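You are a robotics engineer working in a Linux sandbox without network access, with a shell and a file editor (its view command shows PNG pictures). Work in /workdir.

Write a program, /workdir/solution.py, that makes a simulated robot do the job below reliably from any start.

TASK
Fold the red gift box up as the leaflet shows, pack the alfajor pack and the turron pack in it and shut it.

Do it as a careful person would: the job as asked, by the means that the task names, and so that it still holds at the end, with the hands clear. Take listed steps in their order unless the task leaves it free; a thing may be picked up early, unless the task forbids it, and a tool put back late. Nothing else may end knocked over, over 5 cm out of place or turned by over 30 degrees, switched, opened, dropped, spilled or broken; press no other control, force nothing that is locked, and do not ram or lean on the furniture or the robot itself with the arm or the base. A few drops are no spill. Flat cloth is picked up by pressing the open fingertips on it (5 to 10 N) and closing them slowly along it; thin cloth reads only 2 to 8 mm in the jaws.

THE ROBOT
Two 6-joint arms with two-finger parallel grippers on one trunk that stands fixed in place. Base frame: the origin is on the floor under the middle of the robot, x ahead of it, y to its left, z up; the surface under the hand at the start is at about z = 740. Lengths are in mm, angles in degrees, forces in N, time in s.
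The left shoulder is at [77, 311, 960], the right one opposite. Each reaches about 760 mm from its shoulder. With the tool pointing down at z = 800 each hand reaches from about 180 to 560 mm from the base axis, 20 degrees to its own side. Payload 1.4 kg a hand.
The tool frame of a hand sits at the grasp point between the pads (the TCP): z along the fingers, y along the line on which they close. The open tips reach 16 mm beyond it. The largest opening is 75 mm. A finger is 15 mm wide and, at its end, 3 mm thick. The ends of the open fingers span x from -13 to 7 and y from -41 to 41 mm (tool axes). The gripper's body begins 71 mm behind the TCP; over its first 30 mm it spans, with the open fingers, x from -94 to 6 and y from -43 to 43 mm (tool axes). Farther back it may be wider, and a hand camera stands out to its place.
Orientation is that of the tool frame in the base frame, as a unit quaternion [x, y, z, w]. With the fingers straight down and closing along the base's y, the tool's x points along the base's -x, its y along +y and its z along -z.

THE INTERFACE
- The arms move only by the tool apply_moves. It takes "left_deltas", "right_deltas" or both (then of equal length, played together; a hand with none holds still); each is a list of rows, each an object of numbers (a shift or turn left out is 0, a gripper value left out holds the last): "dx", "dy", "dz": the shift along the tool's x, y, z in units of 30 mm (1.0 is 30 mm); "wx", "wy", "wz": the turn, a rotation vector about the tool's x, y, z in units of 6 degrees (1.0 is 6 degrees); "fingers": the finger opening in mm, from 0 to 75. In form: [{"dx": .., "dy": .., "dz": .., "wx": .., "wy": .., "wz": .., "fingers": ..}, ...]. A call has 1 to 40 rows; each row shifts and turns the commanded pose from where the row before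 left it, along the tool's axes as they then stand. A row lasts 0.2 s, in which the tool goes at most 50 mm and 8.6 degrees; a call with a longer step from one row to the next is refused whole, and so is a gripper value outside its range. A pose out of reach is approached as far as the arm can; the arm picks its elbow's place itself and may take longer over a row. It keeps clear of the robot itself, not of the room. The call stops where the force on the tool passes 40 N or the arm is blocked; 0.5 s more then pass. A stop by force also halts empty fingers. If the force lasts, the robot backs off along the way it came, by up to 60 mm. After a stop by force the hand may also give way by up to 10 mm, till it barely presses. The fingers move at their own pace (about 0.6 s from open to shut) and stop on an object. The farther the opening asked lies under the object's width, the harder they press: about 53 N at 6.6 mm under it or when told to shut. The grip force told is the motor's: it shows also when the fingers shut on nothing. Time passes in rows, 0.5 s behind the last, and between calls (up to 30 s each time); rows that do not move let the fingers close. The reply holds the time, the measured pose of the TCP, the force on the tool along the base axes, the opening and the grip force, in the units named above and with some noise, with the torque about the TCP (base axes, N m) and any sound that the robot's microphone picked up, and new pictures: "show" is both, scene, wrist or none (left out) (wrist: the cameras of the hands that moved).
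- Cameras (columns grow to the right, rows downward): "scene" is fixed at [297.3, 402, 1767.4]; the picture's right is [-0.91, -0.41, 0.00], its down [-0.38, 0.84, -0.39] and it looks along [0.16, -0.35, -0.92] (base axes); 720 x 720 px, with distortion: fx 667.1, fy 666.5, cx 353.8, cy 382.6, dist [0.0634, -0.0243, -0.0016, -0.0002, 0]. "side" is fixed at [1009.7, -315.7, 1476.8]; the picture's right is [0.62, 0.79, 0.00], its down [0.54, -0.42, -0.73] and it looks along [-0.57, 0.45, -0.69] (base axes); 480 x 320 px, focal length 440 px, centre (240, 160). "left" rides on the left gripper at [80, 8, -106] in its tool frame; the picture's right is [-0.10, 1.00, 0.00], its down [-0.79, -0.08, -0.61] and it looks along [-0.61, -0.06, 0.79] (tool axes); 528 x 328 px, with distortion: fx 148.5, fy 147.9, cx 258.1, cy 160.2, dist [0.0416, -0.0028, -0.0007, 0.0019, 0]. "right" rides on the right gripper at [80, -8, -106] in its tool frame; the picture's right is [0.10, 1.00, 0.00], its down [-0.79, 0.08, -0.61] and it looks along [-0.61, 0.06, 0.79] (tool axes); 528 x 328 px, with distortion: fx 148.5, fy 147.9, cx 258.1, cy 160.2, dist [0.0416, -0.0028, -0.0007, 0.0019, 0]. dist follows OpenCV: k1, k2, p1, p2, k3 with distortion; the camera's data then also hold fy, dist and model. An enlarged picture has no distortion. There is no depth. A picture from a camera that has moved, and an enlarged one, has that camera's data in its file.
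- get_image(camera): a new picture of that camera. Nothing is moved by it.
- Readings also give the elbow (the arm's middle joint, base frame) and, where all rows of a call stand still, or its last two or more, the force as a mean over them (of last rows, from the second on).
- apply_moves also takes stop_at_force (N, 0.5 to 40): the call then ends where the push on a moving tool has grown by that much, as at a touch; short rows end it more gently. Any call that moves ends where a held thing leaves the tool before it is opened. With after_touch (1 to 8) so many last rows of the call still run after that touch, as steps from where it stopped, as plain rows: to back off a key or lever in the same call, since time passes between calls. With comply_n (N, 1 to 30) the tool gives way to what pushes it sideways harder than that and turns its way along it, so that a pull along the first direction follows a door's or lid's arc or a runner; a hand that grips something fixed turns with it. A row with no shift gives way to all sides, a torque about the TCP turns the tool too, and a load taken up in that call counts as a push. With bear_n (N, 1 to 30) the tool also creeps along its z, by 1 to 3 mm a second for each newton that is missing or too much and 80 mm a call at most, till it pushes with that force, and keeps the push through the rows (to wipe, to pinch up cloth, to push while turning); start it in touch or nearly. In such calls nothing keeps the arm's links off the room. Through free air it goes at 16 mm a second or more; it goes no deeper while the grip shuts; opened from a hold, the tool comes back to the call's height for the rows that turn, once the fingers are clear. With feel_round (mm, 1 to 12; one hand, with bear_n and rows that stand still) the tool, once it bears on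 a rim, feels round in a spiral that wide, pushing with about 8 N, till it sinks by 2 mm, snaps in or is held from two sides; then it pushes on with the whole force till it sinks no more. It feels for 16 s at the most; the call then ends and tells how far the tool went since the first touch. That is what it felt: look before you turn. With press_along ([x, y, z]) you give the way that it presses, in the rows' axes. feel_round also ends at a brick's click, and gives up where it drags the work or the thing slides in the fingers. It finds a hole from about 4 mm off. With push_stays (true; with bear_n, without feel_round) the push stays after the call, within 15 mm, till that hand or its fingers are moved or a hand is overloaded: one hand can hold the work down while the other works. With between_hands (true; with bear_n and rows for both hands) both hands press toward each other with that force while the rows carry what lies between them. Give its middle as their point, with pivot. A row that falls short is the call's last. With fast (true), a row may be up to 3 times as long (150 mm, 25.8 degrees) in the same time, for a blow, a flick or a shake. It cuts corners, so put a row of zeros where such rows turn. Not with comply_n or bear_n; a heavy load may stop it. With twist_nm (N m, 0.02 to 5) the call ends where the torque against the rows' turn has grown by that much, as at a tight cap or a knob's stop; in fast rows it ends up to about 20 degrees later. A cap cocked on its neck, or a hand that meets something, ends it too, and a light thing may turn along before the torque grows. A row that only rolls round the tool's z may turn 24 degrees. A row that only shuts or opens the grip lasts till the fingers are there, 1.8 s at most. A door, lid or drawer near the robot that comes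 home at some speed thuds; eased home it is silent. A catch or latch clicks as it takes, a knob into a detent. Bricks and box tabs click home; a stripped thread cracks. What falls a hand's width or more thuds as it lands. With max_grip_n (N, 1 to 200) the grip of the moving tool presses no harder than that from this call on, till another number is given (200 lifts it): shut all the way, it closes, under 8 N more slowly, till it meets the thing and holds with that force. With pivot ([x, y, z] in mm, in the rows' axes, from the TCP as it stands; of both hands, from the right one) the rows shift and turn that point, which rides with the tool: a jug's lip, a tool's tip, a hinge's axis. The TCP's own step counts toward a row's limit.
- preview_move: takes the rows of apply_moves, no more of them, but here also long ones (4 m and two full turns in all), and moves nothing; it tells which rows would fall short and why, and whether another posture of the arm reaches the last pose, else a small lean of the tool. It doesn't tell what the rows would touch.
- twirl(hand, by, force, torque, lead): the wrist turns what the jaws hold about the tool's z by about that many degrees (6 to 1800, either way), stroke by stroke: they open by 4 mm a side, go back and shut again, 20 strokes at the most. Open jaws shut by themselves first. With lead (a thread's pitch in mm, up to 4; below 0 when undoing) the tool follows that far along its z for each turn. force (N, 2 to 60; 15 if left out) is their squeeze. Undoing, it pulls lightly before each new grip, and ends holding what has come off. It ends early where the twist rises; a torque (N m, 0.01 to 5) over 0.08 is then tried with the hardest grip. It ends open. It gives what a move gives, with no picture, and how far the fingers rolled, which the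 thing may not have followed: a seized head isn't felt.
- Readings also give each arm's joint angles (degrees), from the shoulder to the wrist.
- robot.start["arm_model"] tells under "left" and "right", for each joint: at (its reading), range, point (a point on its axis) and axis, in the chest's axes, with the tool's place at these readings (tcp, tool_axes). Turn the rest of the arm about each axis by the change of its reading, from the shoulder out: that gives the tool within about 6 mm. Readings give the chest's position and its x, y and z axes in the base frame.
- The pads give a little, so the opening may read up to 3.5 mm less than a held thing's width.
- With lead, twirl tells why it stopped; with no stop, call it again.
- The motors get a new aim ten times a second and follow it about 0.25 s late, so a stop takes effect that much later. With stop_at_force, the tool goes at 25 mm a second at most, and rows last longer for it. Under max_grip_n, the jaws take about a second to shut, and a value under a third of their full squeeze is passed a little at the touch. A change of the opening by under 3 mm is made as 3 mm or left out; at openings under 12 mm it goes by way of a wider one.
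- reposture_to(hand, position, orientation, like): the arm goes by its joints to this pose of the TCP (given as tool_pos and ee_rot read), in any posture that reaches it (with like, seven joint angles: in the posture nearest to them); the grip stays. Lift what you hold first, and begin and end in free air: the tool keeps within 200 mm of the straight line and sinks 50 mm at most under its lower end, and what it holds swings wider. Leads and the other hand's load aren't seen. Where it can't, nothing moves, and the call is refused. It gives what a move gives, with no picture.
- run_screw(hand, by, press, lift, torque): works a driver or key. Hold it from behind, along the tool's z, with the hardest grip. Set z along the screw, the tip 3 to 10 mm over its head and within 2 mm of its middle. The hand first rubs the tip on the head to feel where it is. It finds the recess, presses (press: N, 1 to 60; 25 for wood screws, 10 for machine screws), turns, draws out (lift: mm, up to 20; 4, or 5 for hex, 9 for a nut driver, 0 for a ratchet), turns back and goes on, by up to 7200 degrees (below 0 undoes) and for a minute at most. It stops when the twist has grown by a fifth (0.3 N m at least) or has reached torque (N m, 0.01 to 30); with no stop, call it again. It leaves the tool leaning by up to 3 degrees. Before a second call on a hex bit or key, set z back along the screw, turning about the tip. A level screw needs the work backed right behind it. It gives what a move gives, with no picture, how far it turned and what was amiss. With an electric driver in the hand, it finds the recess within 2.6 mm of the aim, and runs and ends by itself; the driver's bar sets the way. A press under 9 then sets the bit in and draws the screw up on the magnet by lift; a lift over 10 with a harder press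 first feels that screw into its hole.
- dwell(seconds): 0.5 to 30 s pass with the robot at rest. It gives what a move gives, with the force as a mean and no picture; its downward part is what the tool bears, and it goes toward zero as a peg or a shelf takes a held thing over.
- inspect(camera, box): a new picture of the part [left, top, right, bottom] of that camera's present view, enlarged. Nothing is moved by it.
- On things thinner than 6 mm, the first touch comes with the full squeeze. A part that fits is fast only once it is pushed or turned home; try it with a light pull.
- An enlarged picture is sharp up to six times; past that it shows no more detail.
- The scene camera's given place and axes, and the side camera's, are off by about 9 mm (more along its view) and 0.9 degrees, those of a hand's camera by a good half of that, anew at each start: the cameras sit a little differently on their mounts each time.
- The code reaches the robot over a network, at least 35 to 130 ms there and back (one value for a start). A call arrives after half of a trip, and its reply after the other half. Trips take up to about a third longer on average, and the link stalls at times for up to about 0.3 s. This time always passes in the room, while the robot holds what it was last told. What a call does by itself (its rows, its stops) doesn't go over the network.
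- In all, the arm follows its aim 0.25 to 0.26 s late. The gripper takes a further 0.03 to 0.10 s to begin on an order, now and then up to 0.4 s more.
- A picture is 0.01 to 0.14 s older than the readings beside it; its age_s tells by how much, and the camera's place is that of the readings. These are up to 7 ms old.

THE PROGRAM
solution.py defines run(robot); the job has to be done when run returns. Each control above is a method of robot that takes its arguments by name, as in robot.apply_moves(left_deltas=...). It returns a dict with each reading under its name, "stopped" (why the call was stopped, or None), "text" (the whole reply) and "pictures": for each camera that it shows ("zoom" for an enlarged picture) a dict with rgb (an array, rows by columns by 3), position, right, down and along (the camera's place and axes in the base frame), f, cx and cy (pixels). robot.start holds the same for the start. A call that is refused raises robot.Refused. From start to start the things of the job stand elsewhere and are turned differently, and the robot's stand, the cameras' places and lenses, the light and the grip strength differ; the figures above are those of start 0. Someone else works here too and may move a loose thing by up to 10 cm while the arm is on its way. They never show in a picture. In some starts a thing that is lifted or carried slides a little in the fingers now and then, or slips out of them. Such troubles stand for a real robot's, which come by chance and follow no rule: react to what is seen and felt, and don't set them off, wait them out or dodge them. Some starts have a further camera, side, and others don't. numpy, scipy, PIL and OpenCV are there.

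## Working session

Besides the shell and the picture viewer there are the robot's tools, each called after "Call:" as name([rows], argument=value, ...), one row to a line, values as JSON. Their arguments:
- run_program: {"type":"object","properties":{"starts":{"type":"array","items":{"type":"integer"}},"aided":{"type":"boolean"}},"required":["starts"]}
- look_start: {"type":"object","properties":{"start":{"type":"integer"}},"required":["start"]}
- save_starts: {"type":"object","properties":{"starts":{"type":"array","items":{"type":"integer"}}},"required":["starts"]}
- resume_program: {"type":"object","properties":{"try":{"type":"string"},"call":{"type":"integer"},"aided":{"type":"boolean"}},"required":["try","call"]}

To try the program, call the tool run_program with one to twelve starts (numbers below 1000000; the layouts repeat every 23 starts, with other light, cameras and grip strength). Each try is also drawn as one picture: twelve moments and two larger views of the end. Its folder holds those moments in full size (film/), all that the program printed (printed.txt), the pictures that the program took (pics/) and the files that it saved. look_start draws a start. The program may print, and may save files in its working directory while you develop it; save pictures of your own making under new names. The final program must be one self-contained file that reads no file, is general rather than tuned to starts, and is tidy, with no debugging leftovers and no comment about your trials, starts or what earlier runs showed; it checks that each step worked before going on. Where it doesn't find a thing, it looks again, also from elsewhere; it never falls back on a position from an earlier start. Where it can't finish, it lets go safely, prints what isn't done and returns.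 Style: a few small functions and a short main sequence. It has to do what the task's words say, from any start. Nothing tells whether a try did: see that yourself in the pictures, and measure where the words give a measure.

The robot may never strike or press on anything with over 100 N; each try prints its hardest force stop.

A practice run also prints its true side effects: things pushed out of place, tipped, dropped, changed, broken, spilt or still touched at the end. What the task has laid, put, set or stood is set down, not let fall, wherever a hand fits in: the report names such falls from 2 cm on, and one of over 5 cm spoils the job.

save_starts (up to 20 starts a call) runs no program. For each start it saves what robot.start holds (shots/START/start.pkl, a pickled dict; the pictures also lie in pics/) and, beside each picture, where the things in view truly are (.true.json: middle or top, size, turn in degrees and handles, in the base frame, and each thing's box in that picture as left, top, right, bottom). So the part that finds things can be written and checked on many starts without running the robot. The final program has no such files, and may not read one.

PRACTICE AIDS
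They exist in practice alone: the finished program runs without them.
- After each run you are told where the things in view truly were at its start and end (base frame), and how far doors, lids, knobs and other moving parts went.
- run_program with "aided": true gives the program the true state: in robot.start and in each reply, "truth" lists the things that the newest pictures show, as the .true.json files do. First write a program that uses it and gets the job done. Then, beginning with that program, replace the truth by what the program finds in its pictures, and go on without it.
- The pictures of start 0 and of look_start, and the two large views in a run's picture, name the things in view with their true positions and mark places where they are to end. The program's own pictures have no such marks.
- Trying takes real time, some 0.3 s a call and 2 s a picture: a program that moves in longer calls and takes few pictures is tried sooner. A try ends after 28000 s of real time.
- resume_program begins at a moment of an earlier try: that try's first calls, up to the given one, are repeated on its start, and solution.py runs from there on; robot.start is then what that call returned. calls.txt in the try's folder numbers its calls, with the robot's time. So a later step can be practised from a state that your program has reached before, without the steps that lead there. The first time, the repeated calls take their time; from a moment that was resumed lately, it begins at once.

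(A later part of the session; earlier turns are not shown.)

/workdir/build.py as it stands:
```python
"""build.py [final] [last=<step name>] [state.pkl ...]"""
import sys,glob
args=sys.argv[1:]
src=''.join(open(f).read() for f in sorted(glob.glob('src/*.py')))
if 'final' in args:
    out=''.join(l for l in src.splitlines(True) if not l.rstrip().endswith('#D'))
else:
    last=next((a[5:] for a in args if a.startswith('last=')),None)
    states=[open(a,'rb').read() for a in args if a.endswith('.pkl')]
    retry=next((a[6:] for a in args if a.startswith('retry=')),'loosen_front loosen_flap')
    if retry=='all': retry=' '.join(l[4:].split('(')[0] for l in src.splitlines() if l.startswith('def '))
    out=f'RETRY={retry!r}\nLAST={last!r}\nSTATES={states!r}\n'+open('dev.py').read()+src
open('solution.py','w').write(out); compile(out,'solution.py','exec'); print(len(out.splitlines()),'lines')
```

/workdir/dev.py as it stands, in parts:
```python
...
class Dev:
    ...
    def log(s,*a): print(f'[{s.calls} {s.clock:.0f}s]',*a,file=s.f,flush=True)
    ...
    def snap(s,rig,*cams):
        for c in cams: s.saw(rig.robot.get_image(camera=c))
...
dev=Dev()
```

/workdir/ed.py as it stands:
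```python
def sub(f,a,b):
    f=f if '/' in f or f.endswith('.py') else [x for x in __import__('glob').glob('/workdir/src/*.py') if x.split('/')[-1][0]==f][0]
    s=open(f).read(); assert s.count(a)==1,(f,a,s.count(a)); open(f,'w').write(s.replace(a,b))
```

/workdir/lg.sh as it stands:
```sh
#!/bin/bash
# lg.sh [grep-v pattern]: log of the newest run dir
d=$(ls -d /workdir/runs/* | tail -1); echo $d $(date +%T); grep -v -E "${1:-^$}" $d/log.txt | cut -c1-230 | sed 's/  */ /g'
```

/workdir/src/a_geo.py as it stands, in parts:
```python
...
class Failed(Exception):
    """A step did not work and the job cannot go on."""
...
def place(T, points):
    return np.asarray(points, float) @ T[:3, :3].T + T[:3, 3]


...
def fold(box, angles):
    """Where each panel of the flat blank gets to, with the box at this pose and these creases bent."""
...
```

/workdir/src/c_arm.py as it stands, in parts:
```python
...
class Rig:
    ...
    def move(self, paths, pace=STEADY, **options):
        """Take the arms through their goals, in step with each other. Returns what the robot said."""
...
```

```bash
cd /workdir && ./lg.sh | tail -n +18 | uniq -f2; ls runs/032_start6/pics | grep png | tr '\n' ' '
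```

```text
[182 282s] R tip [443. -44.3 761.3] off [-1.5 -0.7 -1.3] F [-1.1 -0.1 0. ] w 0.0
[183 284s] L tip [415.5 142.1 753. ] off [-0.8 -0.5 0.4] F [-0.3 1.7 -0.4] w 0.0
[184 285s] L tip [414.4 144.3 745.3] off [-1.8 1.6 -1.3] F [-0.4 1.4 15.6] w 0.0
[184 285s] drop left 1.3
[185 292s] R tip [427.2 55.5 811.7] off [1. 5.4 6. ] F [-1. -0.4 3.2] w 51.3
[186 292s] truth ([422.0, 134.0, 741.0], -77.0, 0) back=65 front=71 LBe=72 LFe=75 RBe=108 RFe=109 Rinner=21 Router=96 Rtop=49
[187 294s] L tip [405.3 195.5 824.6] off [-0.8 0.9 -0.8] F [ 0.4 0.3 -0.9] w 0.0
[188 296s] L tip [409.7 194.9 834.1] off [-2.2 0.1 -0.4] F [-0.2 1.4 0.3] w 67.0
[189 296s] truth ([422.0, 134.0, 741.0], -77.0, 0) back=65 front=71 LBe=72 LFe=75 RBe=107 RFe=108 Rinner=20 Router=95 Rtop=51
[189 296s] scene fit [416.9 121.6] -78.9 [184, 185] {'back': 62, 'front': 73}
[190 296s] truth ([422.0, 134.0, 741.0], -77.0, 0) back=65 front=71 LBe=72 LFe=75 RBe=107 RFe=108 Rinner=20 Router=95 Rtop=51
[190 296s] hand fit [418.9 125. ] -78.8 61 {'back': 64, 'front': 68}
[191 299s] L tip [409.8 192.6 813.2] off [-2.4 -0.5 2. ] F [-2.8 1.1 9.8] w 74.8
[192 302s] L tip [411. 187.4 800.1] off [ 1.3 -4.1 12.3] F [-0.6 0.7 14.5] w 4.1
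[193 302s] truth ([422.0, 134.0, 741.0], -77.0, 0) back=91 front=84 LBe=91 LFe=75 RBe=90 RFe=90 Rinner=19 Rwing=-3 Router=90 Rtop=59
[194 304s] R tip [429.2 49.4 800.6] off [2.4 2.2 4.5] F [-2. -2.2 3.5] w 40.5
[195 304s] truth ([422.0, 135.0, 741.0], -77.0, 0) back=91 front=83 LBe=92 LFe=75 RBe=90 RFe=90 Rinner=38 Router=90 Rtop=69
[196 305s] R tip [434.2 45.5 788. ] off [6.3 3.9 7.6] F [-0.9 -0.9 5.1] w 29.6
[197 305s] truth ([422.0, 135.0, 741.0], -77.0, 0) back=91 front=83 LBe=92 LFe=75 RBe=90 RFe=90 Rinner=70 Router=90 Rtop=69
[198 307s] R tip [436.5 35.7 776.3] off [6.9 3.1 4.4] F [-0.3 1.4 1.3] w 9.2
[199 307s] truth ([422.0, 135.0, 741.0], -77.0, 0) back=91 front=83 LBe=92 LFe=75 RBe=90 RFe=90 Rinner=111 Router=90 Rtop=69
[200 309s] R tip [428.8 35. 841.5] off [-0.8 2.4 -2.2] F [0.3 0.1 0.8] w 29.9
[201 309s] truth ([422.0, 135.0, 741.0], -77.0, 0) back=91 LBe=92 LFe=75 RBe=90 RFe=89 Rinner=83 Rwing=-2 Router=89 Rtop=57
[201 309s] no click
[202 311s] L tip [407.5 187.1 886.3] off [-2.3 -0.4 -0.5] F [-0.1 -0.5 -1.6] w 4.1
[203 313s] R tip [ 231.5 -483.1 965.5] off [ 1.5 -3.1 0.5] F [-0.8 -0.4 -1. ] w 29.9
[204 313s] truth ([422.0, 135.0, 741.0], -77.0, 0) back=77 front=79 LBe=72 LFe=75 Rinner=57
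[204 313s] scene fit [419.6 123.4] -79.0 [175, 68] {'back': 75, 'front': 90}
[205 313s] truth ([422.0, 135.0, 741.0], -77.0, 0) back=77 front=79 LBe=72 LFe=75 Rinner=57
[205 313s] hand fit [417.9 122.3] -78.6 104 {'back': 75, 'front': 76}
[205 313s] === state before close_left_side call 205
[206 317s] L tip [335.6 129.9 824. ] off [-0.5 -0.3 0.8] F [-0.3 0.4 0.5] w 36.0
[207 317s] truth ([422.0, 135.0, 741.0], -77.0, 0) back=77 front=79 LBe=72 LFe=75 RBe=77 RFe=79 Rinner=57 Router=53 Rtop=38
[207 317s] scene fit [417.8 122.8] -78.8 [160, 160] {'back': 75, 'front': 80}
[208 317s] truth ([422.0, 135.0, 741.0], -77.0, 0) back=77 front=79 LBe=72 LFe=75 RBe=77 RFe=79 Rinner=57 Router=53 Rtop=38
[208 317s] hand fit [418.4 127.4] -78.5 100 {'back': 76, 'front': 77}
[209 320s] L tip [347.1 138.4 779.2] off [-0.2 1. -0.3] F [-0.4 -0.7 -1.3] w 2.4
[210 324s] L tip [327.6 140.2 820.4] off [0.5 0.6 0.7] F [-0.1 -0.9 1.1] w 2.4
[211 324s] truth ([410.0, 117.0, 824.0], -78.0, 60) back=72 front=77 LBe=77 LFe=80 Louter=59 RBe=73 RFe=76 Rinner=57 Router=51 Rtop=38
[213 332s] L tip [286.8 62.6 837.2] off [ 0.4 0.1 -0.8] F [ 0.6 -1. -0.2] w 30.6
[214 335s] L tip [357.1 297.6 790.6] off [-3.2 1.5 -0.7] F [-1.1 0.9 0.7] w 0.0
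[214 335s] R tip [414.4 -27.8 830.2] off [0.6 2.7 0.2] F [0.1 0.6 1.3] w 40.1
[215 335s] truth ([418.0, 91.0, 741.0], -90.0, 0) back=71 front=77 LFe=62 Louter=28 RBe=71 RFe=75 Rinner=63 Router=45 Rtop=40
[215 335s] scene fit [410.3 79.1] -91.9 [232, 229] {'back': 68, 'front': 81}
[216 335s] truth ([418.0, 91.0, 741.0], -90.0, 0) back=71 front=77 LFe=62 Louter=28 RBe=71 RFe=75 Rinner=63 Router=45 Rtop=40
[217 335s] hand fit [413.2 75.1] -91.2 228 {'back': 70, 'front': 78}
[218 337s] L tip [407.3 316.5 789.1] off [-3. 0.1 -2.5] F [0.9 0.2 0.1] w 0.0
[218 337s] R tip [398.6 -12.7 827.6] off [-0.7 1.7 -2.4] F [-0.3 0.7 -0.2] w 40.1
[219 337s] truth ([418.0, 91.0, 741.0], -90.0, 0) back=71 front=77 LFe=62 Louter=28 RBe=71 RFe=75 Rinner=57 Router=45 Rtop=38
[219 337s] scene fit [410. 79.4] -92.0 [219, 219] {'back': 68, 'front': 79}
[220 337s] truth ([418.0, 91.0, 741.0], -90.0, 0) back=71 front=77 LFe=62 Louter=28 RBe=71 RFe=75 Rinner=57 Router=45 Rtop=38
[221 337s] hand fit [412.3 76.1] -91.1 217 {'back': 70, 'front': 79}
[222 340s] L tip [407.5 245.4 762.3] off [ 0.1 1. -0.8] F [0.2 0.7 0.7] w 0.0
[222 340s] R tip [397.2 -14.4 781. ] off [-1.5 -0.9 -3. ] F [-2.4 -0.9 7.8] w 2.0
[223 346s] L tip [405.2 151.2 804.8] off [-0.5 2.2 -0.9] F [-0.2 0.6 -0.5] w 51.0
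[224 348s] L tip [405.1 153.2 797.2] off [-0.6 1.2 1.1] F [0.1 0.6 0.1] w 42.2
[225 348s] truth ([418.0, 95.0, 847.0], -91.0, 70) back=69 front=72 LBe=72 LFe=68 Louter=31 RBe=73 RFe=75 Rinner=71 Router=55 Rtop=36
[226 350s] L tip [405.9 158.1 781.1] off [0.1 0.4 0.8] F [0.9 0.2 0.6] w 29.2
[227 350s] truth ([418.0, 96.0, 844.0], -91.0, 70) back=69 front=72 LBe=72 LFe=68 Louter=36 RBe=75 RFe=76 Rinner=71 Router=58 Rtop=32
[228 351s] L tip [404.9 168.3 772.6] off [-1.1 1.6 0.7] F [-1.6 0.5 0.7] w 10.2
[229 351s] truth ([418.0, 102.0, 841.0], -90.0, 66) back=69 front=72 LBe=72 LFe=68 Louter=34 RBe=73 RFe=74 Rinner=71 Router=54 Rtop=32
[230 353s] L tip [405.1 167.7 842.9] off [-0.9 1. -0.9] F [-0.2 0. 0.3] w 30.3
[231 353s] truth ([418.0, 103.0, 841.0], -90.0, 66) back=69 front=72 LBe=72 LFe=68 Louter=31 RBe=72 RFe=74 Rinner=71 Router=53 Rtop=32
[231 353s] no click
[232 354s] R tip [398.5 -13. 869. ] off [-0.2 0.5 -1. ] F [ 0.2 -0.2 -0.8] w 36.0
[233 357s] L tip [228.2 480. 964.5] off [-1.8 -0. -0.5] F [0. 0.9 0.3] w 30.3
[233 357s] R tip [ 229.8 -481. 964.5] off [-0.2 -1. -0.5] F [-0.3 0.8 -0.4] w 36.0
[234 357s] truth ([407.0, 155.0, 741.0], -83.0, 0) front=71 LBe=72 LFe=68 Louter=26
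[234 357s] scene fit [402.3 144.5] -85.3 [91, 159] {'back': 65, 'front': 73}
[234 357s] === state before end call 234
208_scene.png 209_left.png 212_zoom.png 217_scene.png 218_right.png 223_zoom.png 227_scene.png 228_left.png 231_left.png 233_left.png 235_left.png 237_left.png 239_left.png 243_scene.png 244_left.png 246_scene.png 247_left.png 250_zoom.png 255_scene.png 256_left.png 257_right.png 259_scene.png 260_left.png 261_right.png 265_left.png 267_left.png 269_left.png 271_left.png 275_scene.png 
```

```bash
cd /workdir
python3 - <<'EOF'
from ed import sub
sub('e','''        ear, y = f"{side} {wall} ear", -toward * 99

        def behind(angle, radius=42, gap=3, force=1):
            frame = fold(job.box, {**job.angles, ear: angle})[ear]
            tip = place(frame, (s * (90 + radius), y, -gap))
''','''        ear = f"{side} {wall} ear"

        def behind(angle, out=0, gap=3, force=1):
            """Late in the sweep the fingertip slides out and down the ear, so that it does not push the wall back."""
            frame = fold(job.box, {**job.angles, ear: angle})[ear]
            slid = np.interp(angle, (75, 138), (0, 13))
            tip = place(frame, (s * (124 + out + slid), toward * (slid - 102), -gap))
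''')
sub('e','''        return ([behind(0, 75, 16, 0), behind(0, 47, 16, 0), behind(0, 47), *map(behind, range(15, 136, 15))],
                [behind(105), behind(75, 42, 12, 0), behind(60, 50, 50, 0)])''',
'''        return ([behind(0, 40, 16, 0), behind(0, 2, 16, 0), *map(behind, np.linspace(0, 138, 10))],
                [behind(105), behind(75, 6, 12, 0), behind(60, 16, 50, 0)])''')
sub('e','''home._replace(fingers=0), home._replace(fingers=0)],''','''home._replace(fingers=0), home._replace(fingers=0), home._replace(fingers=0, up=24, force=(0, -24))],''')
sub('e','''    said = job.rig.move({arm: home[:2]}, 8, max_grip_n=25)  #D
    dev.snap(job.rig, "left")  #D
    said = job.rig.move({arm: home[2:4]}, 8, max_grip_n=25)  #D
    dev.snap(job.rig, "left")  #D
    home = home[4:]  #D
''','''    said = job.rig.move({arm: home[:-1]}, 8, max_grip_n=25)  #D
    dev.snap(job.rig, "left")  #D
    home = home[-1:]  #D
''')
sub('e','''    if "click" not in said:
        dev.log("no click")  #D
''','''    if "click" not in said:
        raise Failed("the tabs did not click")
''')
EOF
python3 build.py runs/028_start6/state_fold_left_ears.pkl; sed -n 133,135p runs/028_start6/calls.txt
```

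```text
1140 lines
133 197.7 s apply_moves
134 199.9 s apply_moves
135 202.1 s apply_moves
```

Call:
resume_program(try="028_start6", call=134, aided=true)

```text
start 6: the program ran to its end; ended at 269 s after 39 calls; force stops 0; side effects: sweet box front is still touched; picture: runs/033_start6/film.png
truly, at the start (base frame, mm): red gift box middle [442.0, 113.0, 741.0], turned -122.0 degrees; alfajor pack middle [537.0, -306.0, 758.0], turned 93.0 degrees; red gift box inside top [445.0, 111.0, 743.0], turned -122.0 degrees; turron pack middle [447.0, -311.0, 758.0], turned 93.0 degrees; red gift box left front ear middle [427.0, 260.0, 741.0], turned to -0.0 degrees (shut 90.0, open 0.0); sweets board middle [492.0, -308.0, 744.0], turned 93.0 degrees; red gift box front wall middle [365.0, 161.0, 741.0], turned to 0.0 degrees (shut 90.0, open 0.0); red gift box left inner wall middle [546.0, 281.0, 741.0], turned to 0.0 degrees (shut 90.0, open 0.0); red gift box left wall top middle [528.0, 251.0, 741.0], turned to 0.0 degrees (shut 90.0, open 0.0); red gift box left outer wall middle [509.0, 220.0, 741.0], turned to -0.0 degrees (shut 90.0, open 0.0)
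truly, at the end (base frame, mm): red gift box middle [447.0, 139.0, 742.0], turned -77.0 degrees; alfajor pack middle [537.0, -306.0, 758.0], turned 93.0 degrees; red gift box inside top [451.0, 140.0, 743.0], turned -77.0 degrees; turron pack middle [447.0, -311.0, 758.0], turned 93.0 degrees; red gift box front wall middle [389.0, 125.0, 774.0], turned to 88.0 degrees (shut 90.0, open 0.0); red gift box left front ear middle [362.0, 239.0, 773.0], turned to 0.7 degrees (shut 90.0, open 0.0); red gift box left outer wall middle [418.0, 262.0, 742.0], turned to 0.2 degrees (shut 90.0, open 0.0); red gift box left back ear middle [473.0, 256.0, 778.0], turned to 46.8 degrees (shut 90.0, open 0.0); red gift box back wall middle [516.0, 155.0, 772.0], turned to 69.1 degrees (shut 90.0, open 0.0); red gift box left wall top middle [410.0, 297.0, 742.0], turned to -0.2 degrees (shut 90.0, open 0.0); red gift box right front ear middle [416.0, 12.0, 773.0], turned to 1.4 degrees (shut 90.0, open 0.0); red gift box left inner wall middle [402.0, 331.0, 742.0], turned to 0.5 degrees (shut 90.0, open 0.0); red gift box lid middle [548.0, 163.0, 856.0], turned to -0.5 degrees (shut 90.0, open 0.0); red gift box right outer wall middle [476.0, 17.0, 742.0], turned to 0.0 degrees (shut 90.0, open 0.0); red gift box left lid wing middle [523.0, 266.0, 856.0], turned to 0.3 degrees (shut 90.0, open 0.0); red gift box right back ear middle [542.0, 42.0, 770.0], turned to -0.9 degrees (shut 90.0, open 0.0)
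truly, parts that move: red gift box left front ear turns from 90 (shut) to 0 (open) degrees: -0 at the start, -1.1 to 1.3 on the way, 0.7 at the end; red gift box front wall turns from 90 (shut) to 0 (open) degrees: 0 at the start, 0 to 134.8 on the way, 88 at the end; red gift box left inner wall turns from 90 (shut) to 0 (open) degrees: 0 at the start, -0.1 to 0.7 on the way, 0.5 at the end; red gift box left wall top turns from 90 (shut) to 0 (open) degrees: 0 at the start, -0.5 to 0 on the way, -0.2 at the end; red gift box left outer wall turns from 90 (shut) to 0 (open) degrees: -0 at the start, -0.6 to 0.3 on the way, 0.2 at the end; red gift box back wall turns from 90 (shut) to 0 (open) degrees: 76.8 at the start, 69.1 to 76.8 on the way, 69.1 at the end; red gift box lid turns from 90 (shut) to 0 (open) degrees: -0.5 at the start, -0.5 to -0.5 on the way, -0.5 at the end; red gift box tuck flap turns from 90 (shut) to 0 (open) degrees: -1.2 at the start, -1.2 to -1.1 on the way, -1.1 at the end
Stopped while close_right_side: the left hand cannot reach [394.  44. 877.]. Not done: close_right_side, close_left_side.
```

```bash
cd /workdir && ./lg.sh 'scene fit' | awk -F'[[ ]' '$2>=178 || !/tip/' | uniq -f2; ls runs/033_start6/pics | grep png | tail -14| tr '\n' ' '
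```

```text
/workdir/runs/033_start6 22:32:58
[135 0s] === state before fold_left_ears call 135
[137 202s] truth ([420.0, 137.0, 741.0], -78.0, 0) front=78
[138 202s] hand fit [413.3 125.8] -79.5 191 {'back': 72, 'front': 72}
[140 205s] drop right -1.6
[142 209s] truth ([422.0, 137.0, 742.0], -78.0, 0) back=73 front=110
[146 221s] truth ([433.0, 137.0, 742.0], -82.0, 0) back=71 front=79 LBe=47
[150 229s] truth ([433.0, 137.0, 742.0], -82.0, 0) LBe=47
[151 229s] hand fit [433. 122.7] -83.9 67 {'left front ear': 75, 'left back ear': 62}
[152 231s] === state before fold_right_ears call 152
[154 233s] truth ([433.0, 137.0, 742.0], -82.0, 0) front=78 LBe=47
[155 233s] hand fit [431.7 124.2] -84.4 174 {'back': 70, 'front': 88}
[157 236s] drop left 2.3
[159 240s] truth ([441.0, 140.0, 741.0], -79.0, 0) back=70 front=123 LBe=47
[163 251s] truth ([447.0, 140.0, 742.0], -77.0, 0) back=70 front=79 LBe=47
[167 259s] truth ([447.0, 140.0, 741.0], -77.0, 0) LBe=47
[168 259s] hand fit [444.1 131.7] -79.6 74 {'right front ear': 76, 'right back ear': -4}
[170 264s] === state before close_right_side call 170
[172 266s] truth ([447.0, 140.0, 741.0], -77.0, 0) back=70 front=79 LBe=47
[173 266s] hand fit [439.8 128.8] -79.3 106 {'back': 68, 'front': 88}
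[174 268s] FAILED close_right_side the left hand cannot reach [394. 44. 877.]
167_scene.png 168_left.png 172_zoom.png 177_zoom.png 182_scene.png 183_left.png 186_scene.png 187_right.png 191_zoom.png 196_zoom.png 201_scene.png 202_right.png 206_scene.png 207_left.png 
```

```bash
cd /workdir
python3 - <<'EOF'
from ed import sub
sub('e','''slides out and down the ear''','slides down the ear')
sub('e','''            slid = np.interp(angle, (75, 138), (0, 13))
            tip = place(frame, (s * (124 + out + slid), toward * (slid - 102), -gap))
''','''            tip = place(frame, (s * (135 + out), -toward * np.interp(angle, (70, 138), (97, 80)), -gap))
''')
sub('e','''[behind(0, 40, 16, 0), behind(0, 2, 16, 0), *map(behind, np.linspace(0, 138, 10))],
                [behind(105), behind(75, 6, 12, 0), behind(60, 16, 50, 0)])''','''[behind(0, 30, 16, 0), behind(0, 2, 16, 0), behind(0, 2), *map(behind, np.linspace(12, 138, 10))],
                [behind(105), behind(75, 0, 12, 0), behind(60, 5, 50, 0)])''')
sub('e','("front", 1, 58, 0.05)','("front", 1, 58, 0.12)')
EOF
python3 build.py runs/028_start6/state_fold_left_ears.pkl
```

```text
1139 lines
```

Call:
resume_program(try="028_start6", call=134, aided=true)

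```text
start 6: the program ran to its end; ended at 311 s after 61 calls; force stops 1, the hardest at 42 N; side effects: sweet box right side is still touched; sweet box right inner is still touched; picture: runs/034_start6/film.png
truly, at the start (base frame, mm): red gift box middle [442.0, 113.0, 741.0], turned -122.0 degrees; alfajor pack middle [537.0, -306.0, 758.0], turned 93.0 degrees; red gift box inside top [445.0, 111.0, 743.0], turned -122.0 degrees; turron pack middle [447.0, -311.0, 758.0], turned 93.0 degrees; red gift box left front ear middle [427.0, 260.0, 741.0], turned to -0.0 degrees (shut 90.0, open 0.0); sweets board middle [492.0, -308.0, 744.0], turned 93.0 degrees; red gift box front wall middle [365.0, 161.0, 741.0], turned to 0.0 degrees (shut 90.0, open 0.0); red gift box left inner wall middle [546.0, 281.0, 741.0], turned to 0.0 degrees (shut 90.0, open 0.0); red gift box left wall top middle [528.0, 251.0, 741.0], turned to 0.0 degrees (shut 90.0, open 0.0); red gift box left outer wall middle [509.0, 220.0, 741.0], turned to -0.0 degrees (shut 90.0, open 0.0)
truly, at the end (base frame, mm): red gift box middle [457.0, 154.0, 741.0], turned -78.0 degrees; alfajor pack middle [537.0, -306.0, 758.0], turned 93.0 degrees; red gift box inside top [461.0, 155.0, 743.0], turned -78.0 degrees; turron pack middle [447.0, -311.0, 758.0], turned 93.0 degrees; red gift box right wall top middle [475.0, 67.0, 810.0], turned to 26.4 degrees (shut 90.0, open 0.0); red gift box right inner wall middle [469.0, 96.0, 796.0], turned to 92.9 degrees (shut 90.0, open 0.0); red gift box right outer wall middle [475.0, 64.0, 774.0], turned to 92.4 degrees (shut 90.0, open 0.0); red gift box right front ear middle [429.0, 61.0, 780.0], turned to 97.4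 degrees (shut 90.0, open 0.0); red gift box left front ear middle [366.0, 255.0, 771.0], turned to 2.7 degrees (shut 90.0, open 0.0); red gift box left outer wall middle [432.0, 278.0, 742.0], turned to 0.1 degrees (shut 90.0, open 0.0); red gift box right back ear middle [521.0, 79.0, 781.0], turned to 97.2 degrees (shut 90.0, open 0.0); red gift box front wall middle [388.0, 140.0, 772.0], turned to 68.8 degrees (shut 90.0, open 0.0); red gift box left wall top middle [425.0, 313.0, 742.0], turned to -0.4 degrees (shut 90.0, open 0.0); red gift box left back ear middle [504.0, 283.0, 770.0], turned to -0.9 degrees (shut 90.0, open 0.0); red gift box back wall middle [528.0, 169.0, 771.0], turned to 66.0 degrees (shut 90.0, open 0.0); red gift box right lid wing middle [585.0, 72.0, 854.0], turned to 0.3 degrees (shut 90.0, open 0.0)
truly, parts that move: red gift box left front ear turns from 90 (shut) to 0 (open) degrees: -0 at the start, -1.1 to 2.9 on the way, 2.7 at the end; red gift box front wall turns from 90 (shut) to 0 (open) degrees: 0 at the start, 0 to 108 on the way, 68.8 at the end; red gift box left inner wall turns from 90 (shut) to 0 (open) degrees: 0 at the start, -0.1 to 0.6 on the way, 0.4 at the end; red gift box left wall top turns from 90 (shut) to 0 (open) degrees: 0 at the start, -0.5 to 0.2 on the way, -0.4 at the end; red gift box left outer wall turns from 90 (shut) to 0 (open) degrees: -0 at the start, -0 to 0.2 on the way, 0.1 at the end; red gift box left lid wing turns from 90 (shut) to 0 (open) degrees: 0.3 at the start, 0.3 to 0.3 on the way, 0.3 at the end; red gift box left back ear turns from 90 (shut) to 0 (open) degrees: -0.9 at the start, -0.9 to -0.9 on the way, -0.9 at the end; red gift box right wall top turns from 90 (shut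) to 0 (open) degrees: -0.1 at the start, -0.6 to 53.1 on the way, 26.4 at the end
Stopped while close_right_side: a move was cut short: stopped in row 7 (right hand): the force on the tool passed its limit at 42 N (the readings are from after the stop); the commanded pose is now the measured one. Not done: close_right_side, close_left_side.
```

```bash
cd /workdir && ./lg.sh 'scene fit' | awk -F'[[ ]' '$2>=178 || !/tip/' | uniq -f2; ls runs/034_start6/pics | grep png | tail -14| tr '\n' ' '
```

```text
/workdir/runs/034_start6 22:40:17
[135 0s] === state before fold_left_ears call 135
[137 202s] truth ([420.0, 137.0, 741.0], -78.0, 0) front=78
[138 202s] hand fit [413.2 125. ] -79.4 196 {'back': 72, 'front': 69}
[140 205s] drop right -2.1
[142 209s] truth ([427.0, 137.0, 742.0], -80.0, 0) back=73 front=108 LFe=3
[146 221s] truth ([433.0, 138.0, 742.0], -81.0, 0) back=72 front=79 LFe=3
[150 229s] truth ([433.0, 138.0, 741.0], -81.0, 0) LFe=3
[151 229s] hand fit [432.4 121.4] -84.4 73 {'left front ear': 81, 'left back ear': 3}
[152 231s] === state before fold_right_ears call 152
[154 233s] truth ([433.0, 138.0, 741.0], -81.0, 0) front=79 LFe=3
[155 233s] hand fit [429.8 124.7] -83.8 194 {'back': 71, 'front': 70}
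[157 236s] drop left 2.6
[159 239s] truth ([433.0, 138.0, 742.0], -81.0, 0) back=72 front=81 LFe=3 RFe=141
[163 252s] truth ([433.0, 138.0, 742.0], -81.0, 0) back=66 front=73 LFe=3 RBe=134 RFe=81
[167 259s] truth ([433.0, 138.0, 742.0], -81.0, 0) LFe=3 RBe=77 RFe=81
[168 259s] hand fit [431.6 127.8] -84.9 72 {'right front ear': 80, 'right back ear': 76}
[170 264s] === state before close_right_side call 170
[172 266s] truth ([433.0, 138.0, 742.0], -81.0, 0) back=66 front=73 LFe=3 RBe=77 RFe=81
[173 266s] hand fit [425.7 126.4] -84.1 113 {'back': 64, 'front': 72}
[176 272s] truth ([440.0, 88.0, 822.0], -79.0, 59) back=66 front=71 LFe=3 RBe=76 RFe=80 Router=59
[178 280s] L tip [295.3 181.7 818.7] off [-0.6 2.1 -0.4] F [ 1.4 0.5 -1.4] w 29.6
[179 282s] R tip [ 442.9 -113.4 791.1] off [0.3 1. 0.1] F [-0.7 -0.3 0.6] w 0.0
[179 282s] L tip [417.8 194.4 821.8] off [-0.9 1.4 0.6] F [0.2 0. 0.8] w 0.0
[180 282s] truth ([436.0, 132.0, 742.0], -82.0, 0) back=66 front=72 LFe=3 Router=29
[181 282s] hand fit [435.8 121.8] -83.8 172 {'back': 66, 'front': 68}
[182 285s] R tip [444.6 -46.3 761.9] off [-1.3 0.1 -0.3] F [-1.6 0.8 1.7] w 0.0
[183 286s] L tip [431.9 142. 752.1] off [-1.7 0.3 -0.5] F [-0.7 -0.6 0.2] w 0.0
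[184 288s] L tip [431.1 144.9 744.7] off [-2.6 3.3 -1.9] F [ 0.7 1.3 13.2] w 0.0
[184 288s] drop left 0.8
[185 295s] R tip [437.2 54.3 811.6] off [1.6 5.8 5.9] F [-0.9 -0.3 2.5] w 51.0
[186 295s] truth ([436.0, 133.0, 741.0], -82.0, 0) back=66 front=70 LFe=3 RBe=113 RFe=113 Rinner=18 Router=97 Rtop=51
[187 297s] L tip [427.6 195.2 823.6] off [-0.4 0.9 -1.7] F [ 1.5 0.2 -1.2] w 0.0
[188 300s] L tip [429.4 194.2 834.3] off [-2.6 0.4 -0.2] F [-0.1 -0.7 0.1] w 70.4
[189 300s] truth ([436.0, 133.0, 741.0], -81.0, 0) back=66 front=70 LFe=3 RBe=112 RFe=112 Rinner=18 Router=96 Rtop=53
[190 300s] hand fit [431.1 122.1] -83.4 70 {'back': 65, 'front': 70}
[191 302s] L tip [423.2 196.7 794.2] off [ -6.7 6.3 -16.8] F [-0.6 -0.3 1. ] w 75.1
[192 305s] L tip [420.2 197.4 768.8] off [ -7.1 8.4 -18.9] F [ 1.1 -0.2 1.1] w 3.7
[193 305s] truth ([436.0, 133.0, 741.0], -81.0, 0) back=66 front=70 LFe=3 RBe=111 RFe=112 Rinner=18 Router=96 Rtop=53
[194 309s] R tip [460. 57.8 806.3] off [22.4 27. 34.4] F [-7.1 -2.2 22.3] w 25.5
[195 309s] truth ([451.0, 144.0, 741.0], -79.0, 0) back=66 front=70 LFe=3 RBe=105 RFe=109 Rinner=94 Router=96 Rtop=18
[196 311s] !! stopped in row 7 (right hand): the force on the tool passed its limit at 42 N (the readings are from after the stop); the commanded pose is now the measured one
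[196 311s] R tip [467.2 60.2 807.6] off [29.7 29.3 39.8] F [-1.2 -0.5 7.9] w 19.7
[196 311s] FAILED close_right_side a move was cut short: stopped in row 7 (right hand): the force on the tool passed its limit at 42 N (the readings are from after the stop); the commanded pose is now the measured one
192_zoom.png 197_zoom.png 202_scene.png 203_right.png 207_scene.png 208_left.png 211_zoom.png 216_scene.png 217_right.png 222_zoom.png 226_scene.png 227_left.png 230_left.png 232_left.png 
```

```bash
cd /workdir && ls && wc -l src/* && cat src/a_geo.py src/c_arm.py
```

```text
build.py
cal0.pkl
cal13.pkl
cal18.pkl
clear_rows.pkl
dev.py
ed.py
exp.py
fake.py
fitclear.py
fitclear2.py
fitk.py
kin.py
lg.sh
lib0.py
load.py
montage.py
pics
runs
shots
solution.py
src
start0
t.py
t1.py
t10.py
t11.py
t12.py
t13.py
t14.py
t15.py
t2.py
t3.py
t4.py
t5.py
t6.py
t7.py
t8.py
t9.py
util.py
v
vis.py
  115 src/a_geo.py
  178 src/b_vis.py
  184 src/c_arm.py
  185 src/d_job.py
  368 src/e_fold.py
   49 src/z_main.py
 1079 total
"""Fold the red gift box as its leaflet shows, pack the alfajor and the turron in it and shut it."""
from itertools import product, zip_longest
from typing import NamedTuple

import cv2
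import numpy as np
from scipy.ndimage import map_coordinates
from scipy.optimize import least_squares
from scipy.signal import fftconvolve
from scipy.spatial.transform import Rotation

TABLE = 740.0
CARD = 3.0
X, Y, Z = np.eye(3)


class Failed(Exception):
    """A step did not work and the job cannot go on."""


# ---------------------------------------------------------------- poses (4 x 4 matrices, mm and degrees)

def sin(degrees):
    return np.sin(np.radians(degrees))


def cos(degrees):
    return np.cos(np.radians(degrees))


def unit(v):
    return np.asarray(v, float) / np.linalg.norm(v)


def pose(shift=(0, 0, 0), turn=(0, 0, 0)):
    T = np.eye(4)
    T[:3, :3] = cv2.Rodrigues(np.radians(np.asarray(turn, float)))[0]
    T[:3, 3] = shift
    return T


def about(point, turn):
    """A turn round an axis through the point."""
    return pose(point, turn) @ pose(-np.asarray(point, float))


def on_table(x, y, yaw):
    return pose((x, y, TABLE), yaw * Z)


def place(T, points):
    return np.asarray(points, float) @ T[:3, :3].T + T[:3, 3]


def step(A, B):
    """Shift and turn from A to B, in A's axes."""
    D = inv(A) @ B
    return D[:3, 3], Rotation.from_matrix(D[:3, :3]).as_rotvec(degrees=True)


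def yaw_of(T):
    return np.degrees(np.arctan2(T[1, 0], T[0, 0]))


def wrap(angle):
    return (angle + 180) % 360 - 180


inv = np.linalg.inv


# ---------------------------------------------------------------- the box
# Box axes: origin under the middle of the floor, x along its length, y toward the lid, z up.
# A panel is (parent, point on its crease, way it points when flat, outline on the flat blank).

def mirrored(half):
    return half + [(-x, y) for x, y in reversed(half)]


def make_panels():
    wall = [(90.8, 59), (90.8, 124)]
    ear = [(90, 62.7), (144.7, 62.7), (144.7, 105.8), (120.3, 119.7), (90, 121.8)]
    wing = [(82, 125.8), (96, 130.5), (109.4, 138.2), (123.5, 153.6), (137.4, 176), (137.4, 212), (82, 231.3)]
    panels = {
        "floor": (None, (0, 0), Y, mirrored([(93.2, -59), (93.2, 59)])),
        "front": ("floor", (0, -59), -Y, mirrored([(x, -y) for x, y in wall] + [(10.6, -124), (7.5, -116.5), (1, -113.5)])),
        "back": ("floor", (0, 59), Y, mirrored(wall)),
        "lid": ("back", (0, 124.2), Y, mirrored([(82.4, 124.2), (82.4, 238.8)])),
        "flap": ("lid", (0, 239), Y, mirrored([(77.1, 239), (77.1, 275), (74.3, 286), (66.5, 293.8), (54.5, 296.4)])),
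    }
    for name, s in (("left", -1), ("right", 1)):
        for part, parent, crease, outline in (
                ("front ear", "front", 90, [(x, -y) for x, y in ear]),
                ("back ear", "back", 90, ear),
                ("outer", "floor", 93.2, [(93.2, -60.3), (158.6, -60.3), (158.6, 60.3), (93.2, 60.3)]),
                ("top", name + " outer", 158.3, [(158.3, -56.4), (165.1, -56.1), (165.1, 56.1), (158.3, 56.4)]),
                ("inner", name + " top", 165.1, [(165.1, -56.1), (228, -53), (228, 53), (165.1, 56.1)]),
                ("wing", "lid", 82, wing)):
            panels[f"{name} {part}"] = (parent, (s * crease, 0), s * X, [(s * x, y) for x, y in outline])
    return panels


PANELS = make_panels()
OUTLINES = {name: np.array([(x, y, CARD / 2) for x, y in panel[3]]) for name, panel in PANELS.items()}
BLANK = np.concatenate(list(OUTLINES.values()))


def fold(box, angles):
    """Where each panel of the flat blank gets to, with the box at this pose and these creases bent."""
    frames = {None: box}
    for name, (parent, crease, way, _) in PANELS.items():
        frames[name] = frames[parent]
        if angles.get(name):
            frames[name] = frames[parent] @ about((*crease, CARD / 2), angles[name] * np.array([way[1], -way[0], 0]))
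    return frames


# ---------------------------------------------------------------- the arms

LINKS = np.array([(20, 0, 0), (0, 0, 264), (-60, 0, 245), (0, 0, 74), (0, 0, 0), (44, 0, 166.3)])
AXES = np.array([Z, Y, Y, Y, X, Z])
LIMITS = np.array([(-148, -88, 30, -88, -88, -118), (148, 118, 175, 88, 88, 118)])
SPRINGS = np.array([235, 265, 235, 18.5, 18.5, 18.5]) * 1e3  # N mm per radian
UNREAD_SPRINGS = np.repeat([1100e3, 250e3], 3)  # the part of that give which the readings do not show
ERROR_SIZES = np.repeat([3, 3, 20, 2, 6, 1], 3)  # of the joints' zeros, the shoulder's pose and the camera's mount
SLOW, STEADY, FAST = 6, 25, 100  # mm a row


class Goal(NamedTuple):
    """A true pose of the tool, the fingers' opening, and the force that the tips are to put on something at this y of the tool."""
    pose: np.ndarray
    fingers: float = None
    force: np.ndarray = np.zeros(3)
    finger: float = 0


def tool(tip, along, bulge, finger=0):
    """The tool with its tip at a point; finger is the y of that point on the tool, bulge the way its body stands out."""
    z = unit(along)
    y = unit(np.cross(bulge, z))
    T = pose(tip)
    T[:3, :3] = np.c_[np.cross(y, z), y, z]
    return T @ pose((-1, -finger, -16))


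def tip_height(T, opening):
    corners = [(x, y * (opening / 2 + 2.5), 16) for x in (-5, 7) for y in (-1, 1)]
    return place(T, corners)[:, 2].min() - TABLE


def resting(T, opening, height):
    """The pose shifted so that the lowest corner of the fingertips is this high above the table."""
    return pose((height - tip_height(T, opening)) * Z) @ T


def raised(T, by):
    return pose(by * Z) @ T


class Arm:
    """An arm's kinematics, with the errors by which its true poses differ from the ones it reads."""

    def __init__(self, name, side):
        self.name, self.side = name, side
        self.shoulder = np.array([60, 300 * side, 960])
        self.errors = np.zeros(18)
        self.drop = 0
        self.command = self.read = self.force = self.opening = None

    def take(self, reading):
        self.read = pose(reading[self.name + "_tool_pos"])
        self.read[:3, :3] = Rotation.from_quat(reading[self.name + "_ee_rot"]).as_matrix()
        self.force = np.array(reading[self.name + "_contact_force"])
        self.opening = reading[self.name + "_gripper_width"]

    def chain(self, joints):
        """The frames of the six joints and of the tool."""
        frames = [pose(self.shoulder)]
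        for angle, axis, link in zip(joints, AXES, LINKS):
            frames.append(frames[-1] @ pose(turn=angle * axis) @ pose(link))
        return frames

    def joints(self, T):
        """The joint angles that give this pose; not numbers if it is out of reach."""
        wrist = place(T, -LINKS[5]) - self.shoulder
        bearing = np.degrees(np.arctan2(wrist[1], wrist[0]))
        pitch, roll, spin = Rotation.from_matrix((pose(turn=-bearing * Z) @ T)[:3, :3]).as_euler("YXZ", degrees=True)
        pitch = (pitch + 30) % 360 - 30
        out, up = np.hypot(*wrist[:2]) - 20 - 74 * sin(pitch), wrist[2] - 74 * cos(pitch)
        upper, fore = np.linalg.norm(LINKS[1:3], axis=1)
        bend = (out ** 2 + up ** 2 - upper ** 2 - fore ** 2) / (2 * upper * fore)
        bend = np.arccos(bend) if abs(bend) < 1 else np.nan
        lift = np.degrees(np.arctan2(out, up) - np.arctan2(fore * np.sin(bend), upper + fore * np.cos(bend)))
        elbow = np.degrees(bend + np.arctan2(60, 245))
        return np.array([bearing, lift, elbow, pitch - lift - elbow, roll, spin])

    def base(self):
        return pose(self.errors[6:9] - self.drop * Z) @ about(self.shoulder, self.errors[9:12])

    def give(self, joints, force, springs, finger=0):
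        """How far the soft joints give to a force on the fingertips."""
        *frames, end = self.chain(joints)
        levers = [np.cross(F[:3, :3] @ axis, place(end, (0, finger, 16)) - F[:3, 3]) for F, axis in zip(frames, AXES)]
        return np.degrees(np.array(levers) @ force / springs)

    def true(self, read=None, force=np.zeros(3)):
        joints = self.joints(self.read if read is None else read) + self.errors[:6]
        return self.base() @ self.chain(joints + self.give(joints, force, UNREAD_SPRINGS))[-1]

    def aim(self, goal):
        """The joint angles to ask for, with the lead that the goal's force needs."""
        joints = self.joints(inv(self.base()) @ goal.pose)
        return joints if np.isnan(joints).any() else joints - self.errors[:6] + self.give(joints, goal.force, SPRINGS, goal.finger)

    def room(self, goal):
        """The degrees that the joints have left at this goal, or at the worst of these goals."""
        if not isinstance(goal, Goal):
            return min(map(self.room, goal))
        joints = self.aim(goal)
        return np.nan_to_num(np.minimum(joints - LIMITS[0], LIMITS[1] - joints).min(), nan=-90)

    def rows(self, goal, count):
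        """Rows that take the command to the goal, by the joints."""
        if self.room(goal) < 0:
            raise Failed(f"the {self.name} hand cannot reach {goal.pose[:3, 3].round()}")
        poses = [self.chain(q)[-1] for q in np.linspace(self.joints(self.command), self.aim(goal), count + 1)]
        steps = [step(A, B) for A, B in zip(poses, poses[1:])]
        fingers = {} if goal.fingers is None else {"fingers": float(goal.fingers)}
        return [dict(zip(("dx", "dy", "dz", "wx", "wy", "wz"), np.r_[shift / 30, turn / 6].tolist()), **fingers)
                for shift, turn in steps], poses[-1]

    def row_count(self, goal, pace):
        rows, _ = self.rows(goal, 4)
        sizes = np.linalg.norm(np.array([list(row.values())[:6] for row in rows]).reshape(-1, 2, 3), axis=2) * (30, 6)
        return max(1, int(np.ceil(4 * (sizes / (pace, np.interp(pace, (SLOW, STEADY, FAST), (4, 7, 20)))).max() - 0.01)))

    def parked(self):
        return Goal(tool((230, 480 * self.side, 965), -Z, (cos(50), self.side * sin(50), 0)))


class Rig:
    """Both arms and the cameras."""

    def __init__(self, robot):
        self.robot = robot
        self.arms = self.left, self.right = Arm("left", 1), Arm("right", -1)
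        self.scene_pose = None
        self.take(robot.start, rebase=True)

    def take(self, reading, rebase=False):
        for arm in self.arms:
            arm.take(reading)
            if rebase:
                arm.command = arm.read

    def move(self, paths, pace=STEADY, **options):
        """Take the arms through their goals, in step with each other. Returns what the robot said."""
        rows = {arm: [] for arm in paths}
        for goals in zip_longest(*paths.values()):
            legs = [(arm, goal) for arm, goal in zip(paths, goals) if goal]
            count = max(arm.row_count(goal, pace) for arm, goal in legs)
            for arm, goal in legs:
                more, arm.command = arm.rows(goal, count)
                rows[arm] += more
        total = max(map(len, rows.values()))
        said = ""
        for first in range(0, total, 40):
            deltas = {arm.name + "_deltas": (rows[arm] + [{"dx": 0}] * total)[first:min(first + 40, total)] for arm in paths}
            reply = self.robot.apply_moves(**deltas, fast=pace > STEADY, **options)
            said += reply["text"]
            short = reply["stopped"] or "short by" in reply["text"]
            self.take(reply, rebase=short)
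            dev.moved(self, paths, reply)  #D
            if short:
                raise Failed("a move was cut short: " + (reply["stopped"] or "a pose was out of reach"))
        return said

    def wait(self, seconds):
        self.take(self.robot.dwell(seconds=seconds))

    def picture(self, camera):
        """A view with the pose that the robot states for it."""
        reply = self.robot.get_image(camera=camera)
        dev.saw(reply)  #D
        return View(reply["pictures"][camera])

    def scene_view(self):
        view = self.picture("scene")
        view.pose = self.scene_pose
        return view

    def hand_view(self, arm):
        view = self.picture(arm.name)
        view.pose = camera_pose(arm, arm.read, view.pose)
        return view


def camera_pose(arm, read, stated):
    return arm.true(read) @ inv(read) @ stated @ pose(arm.errors[12:15], arm.errors[15:])
```

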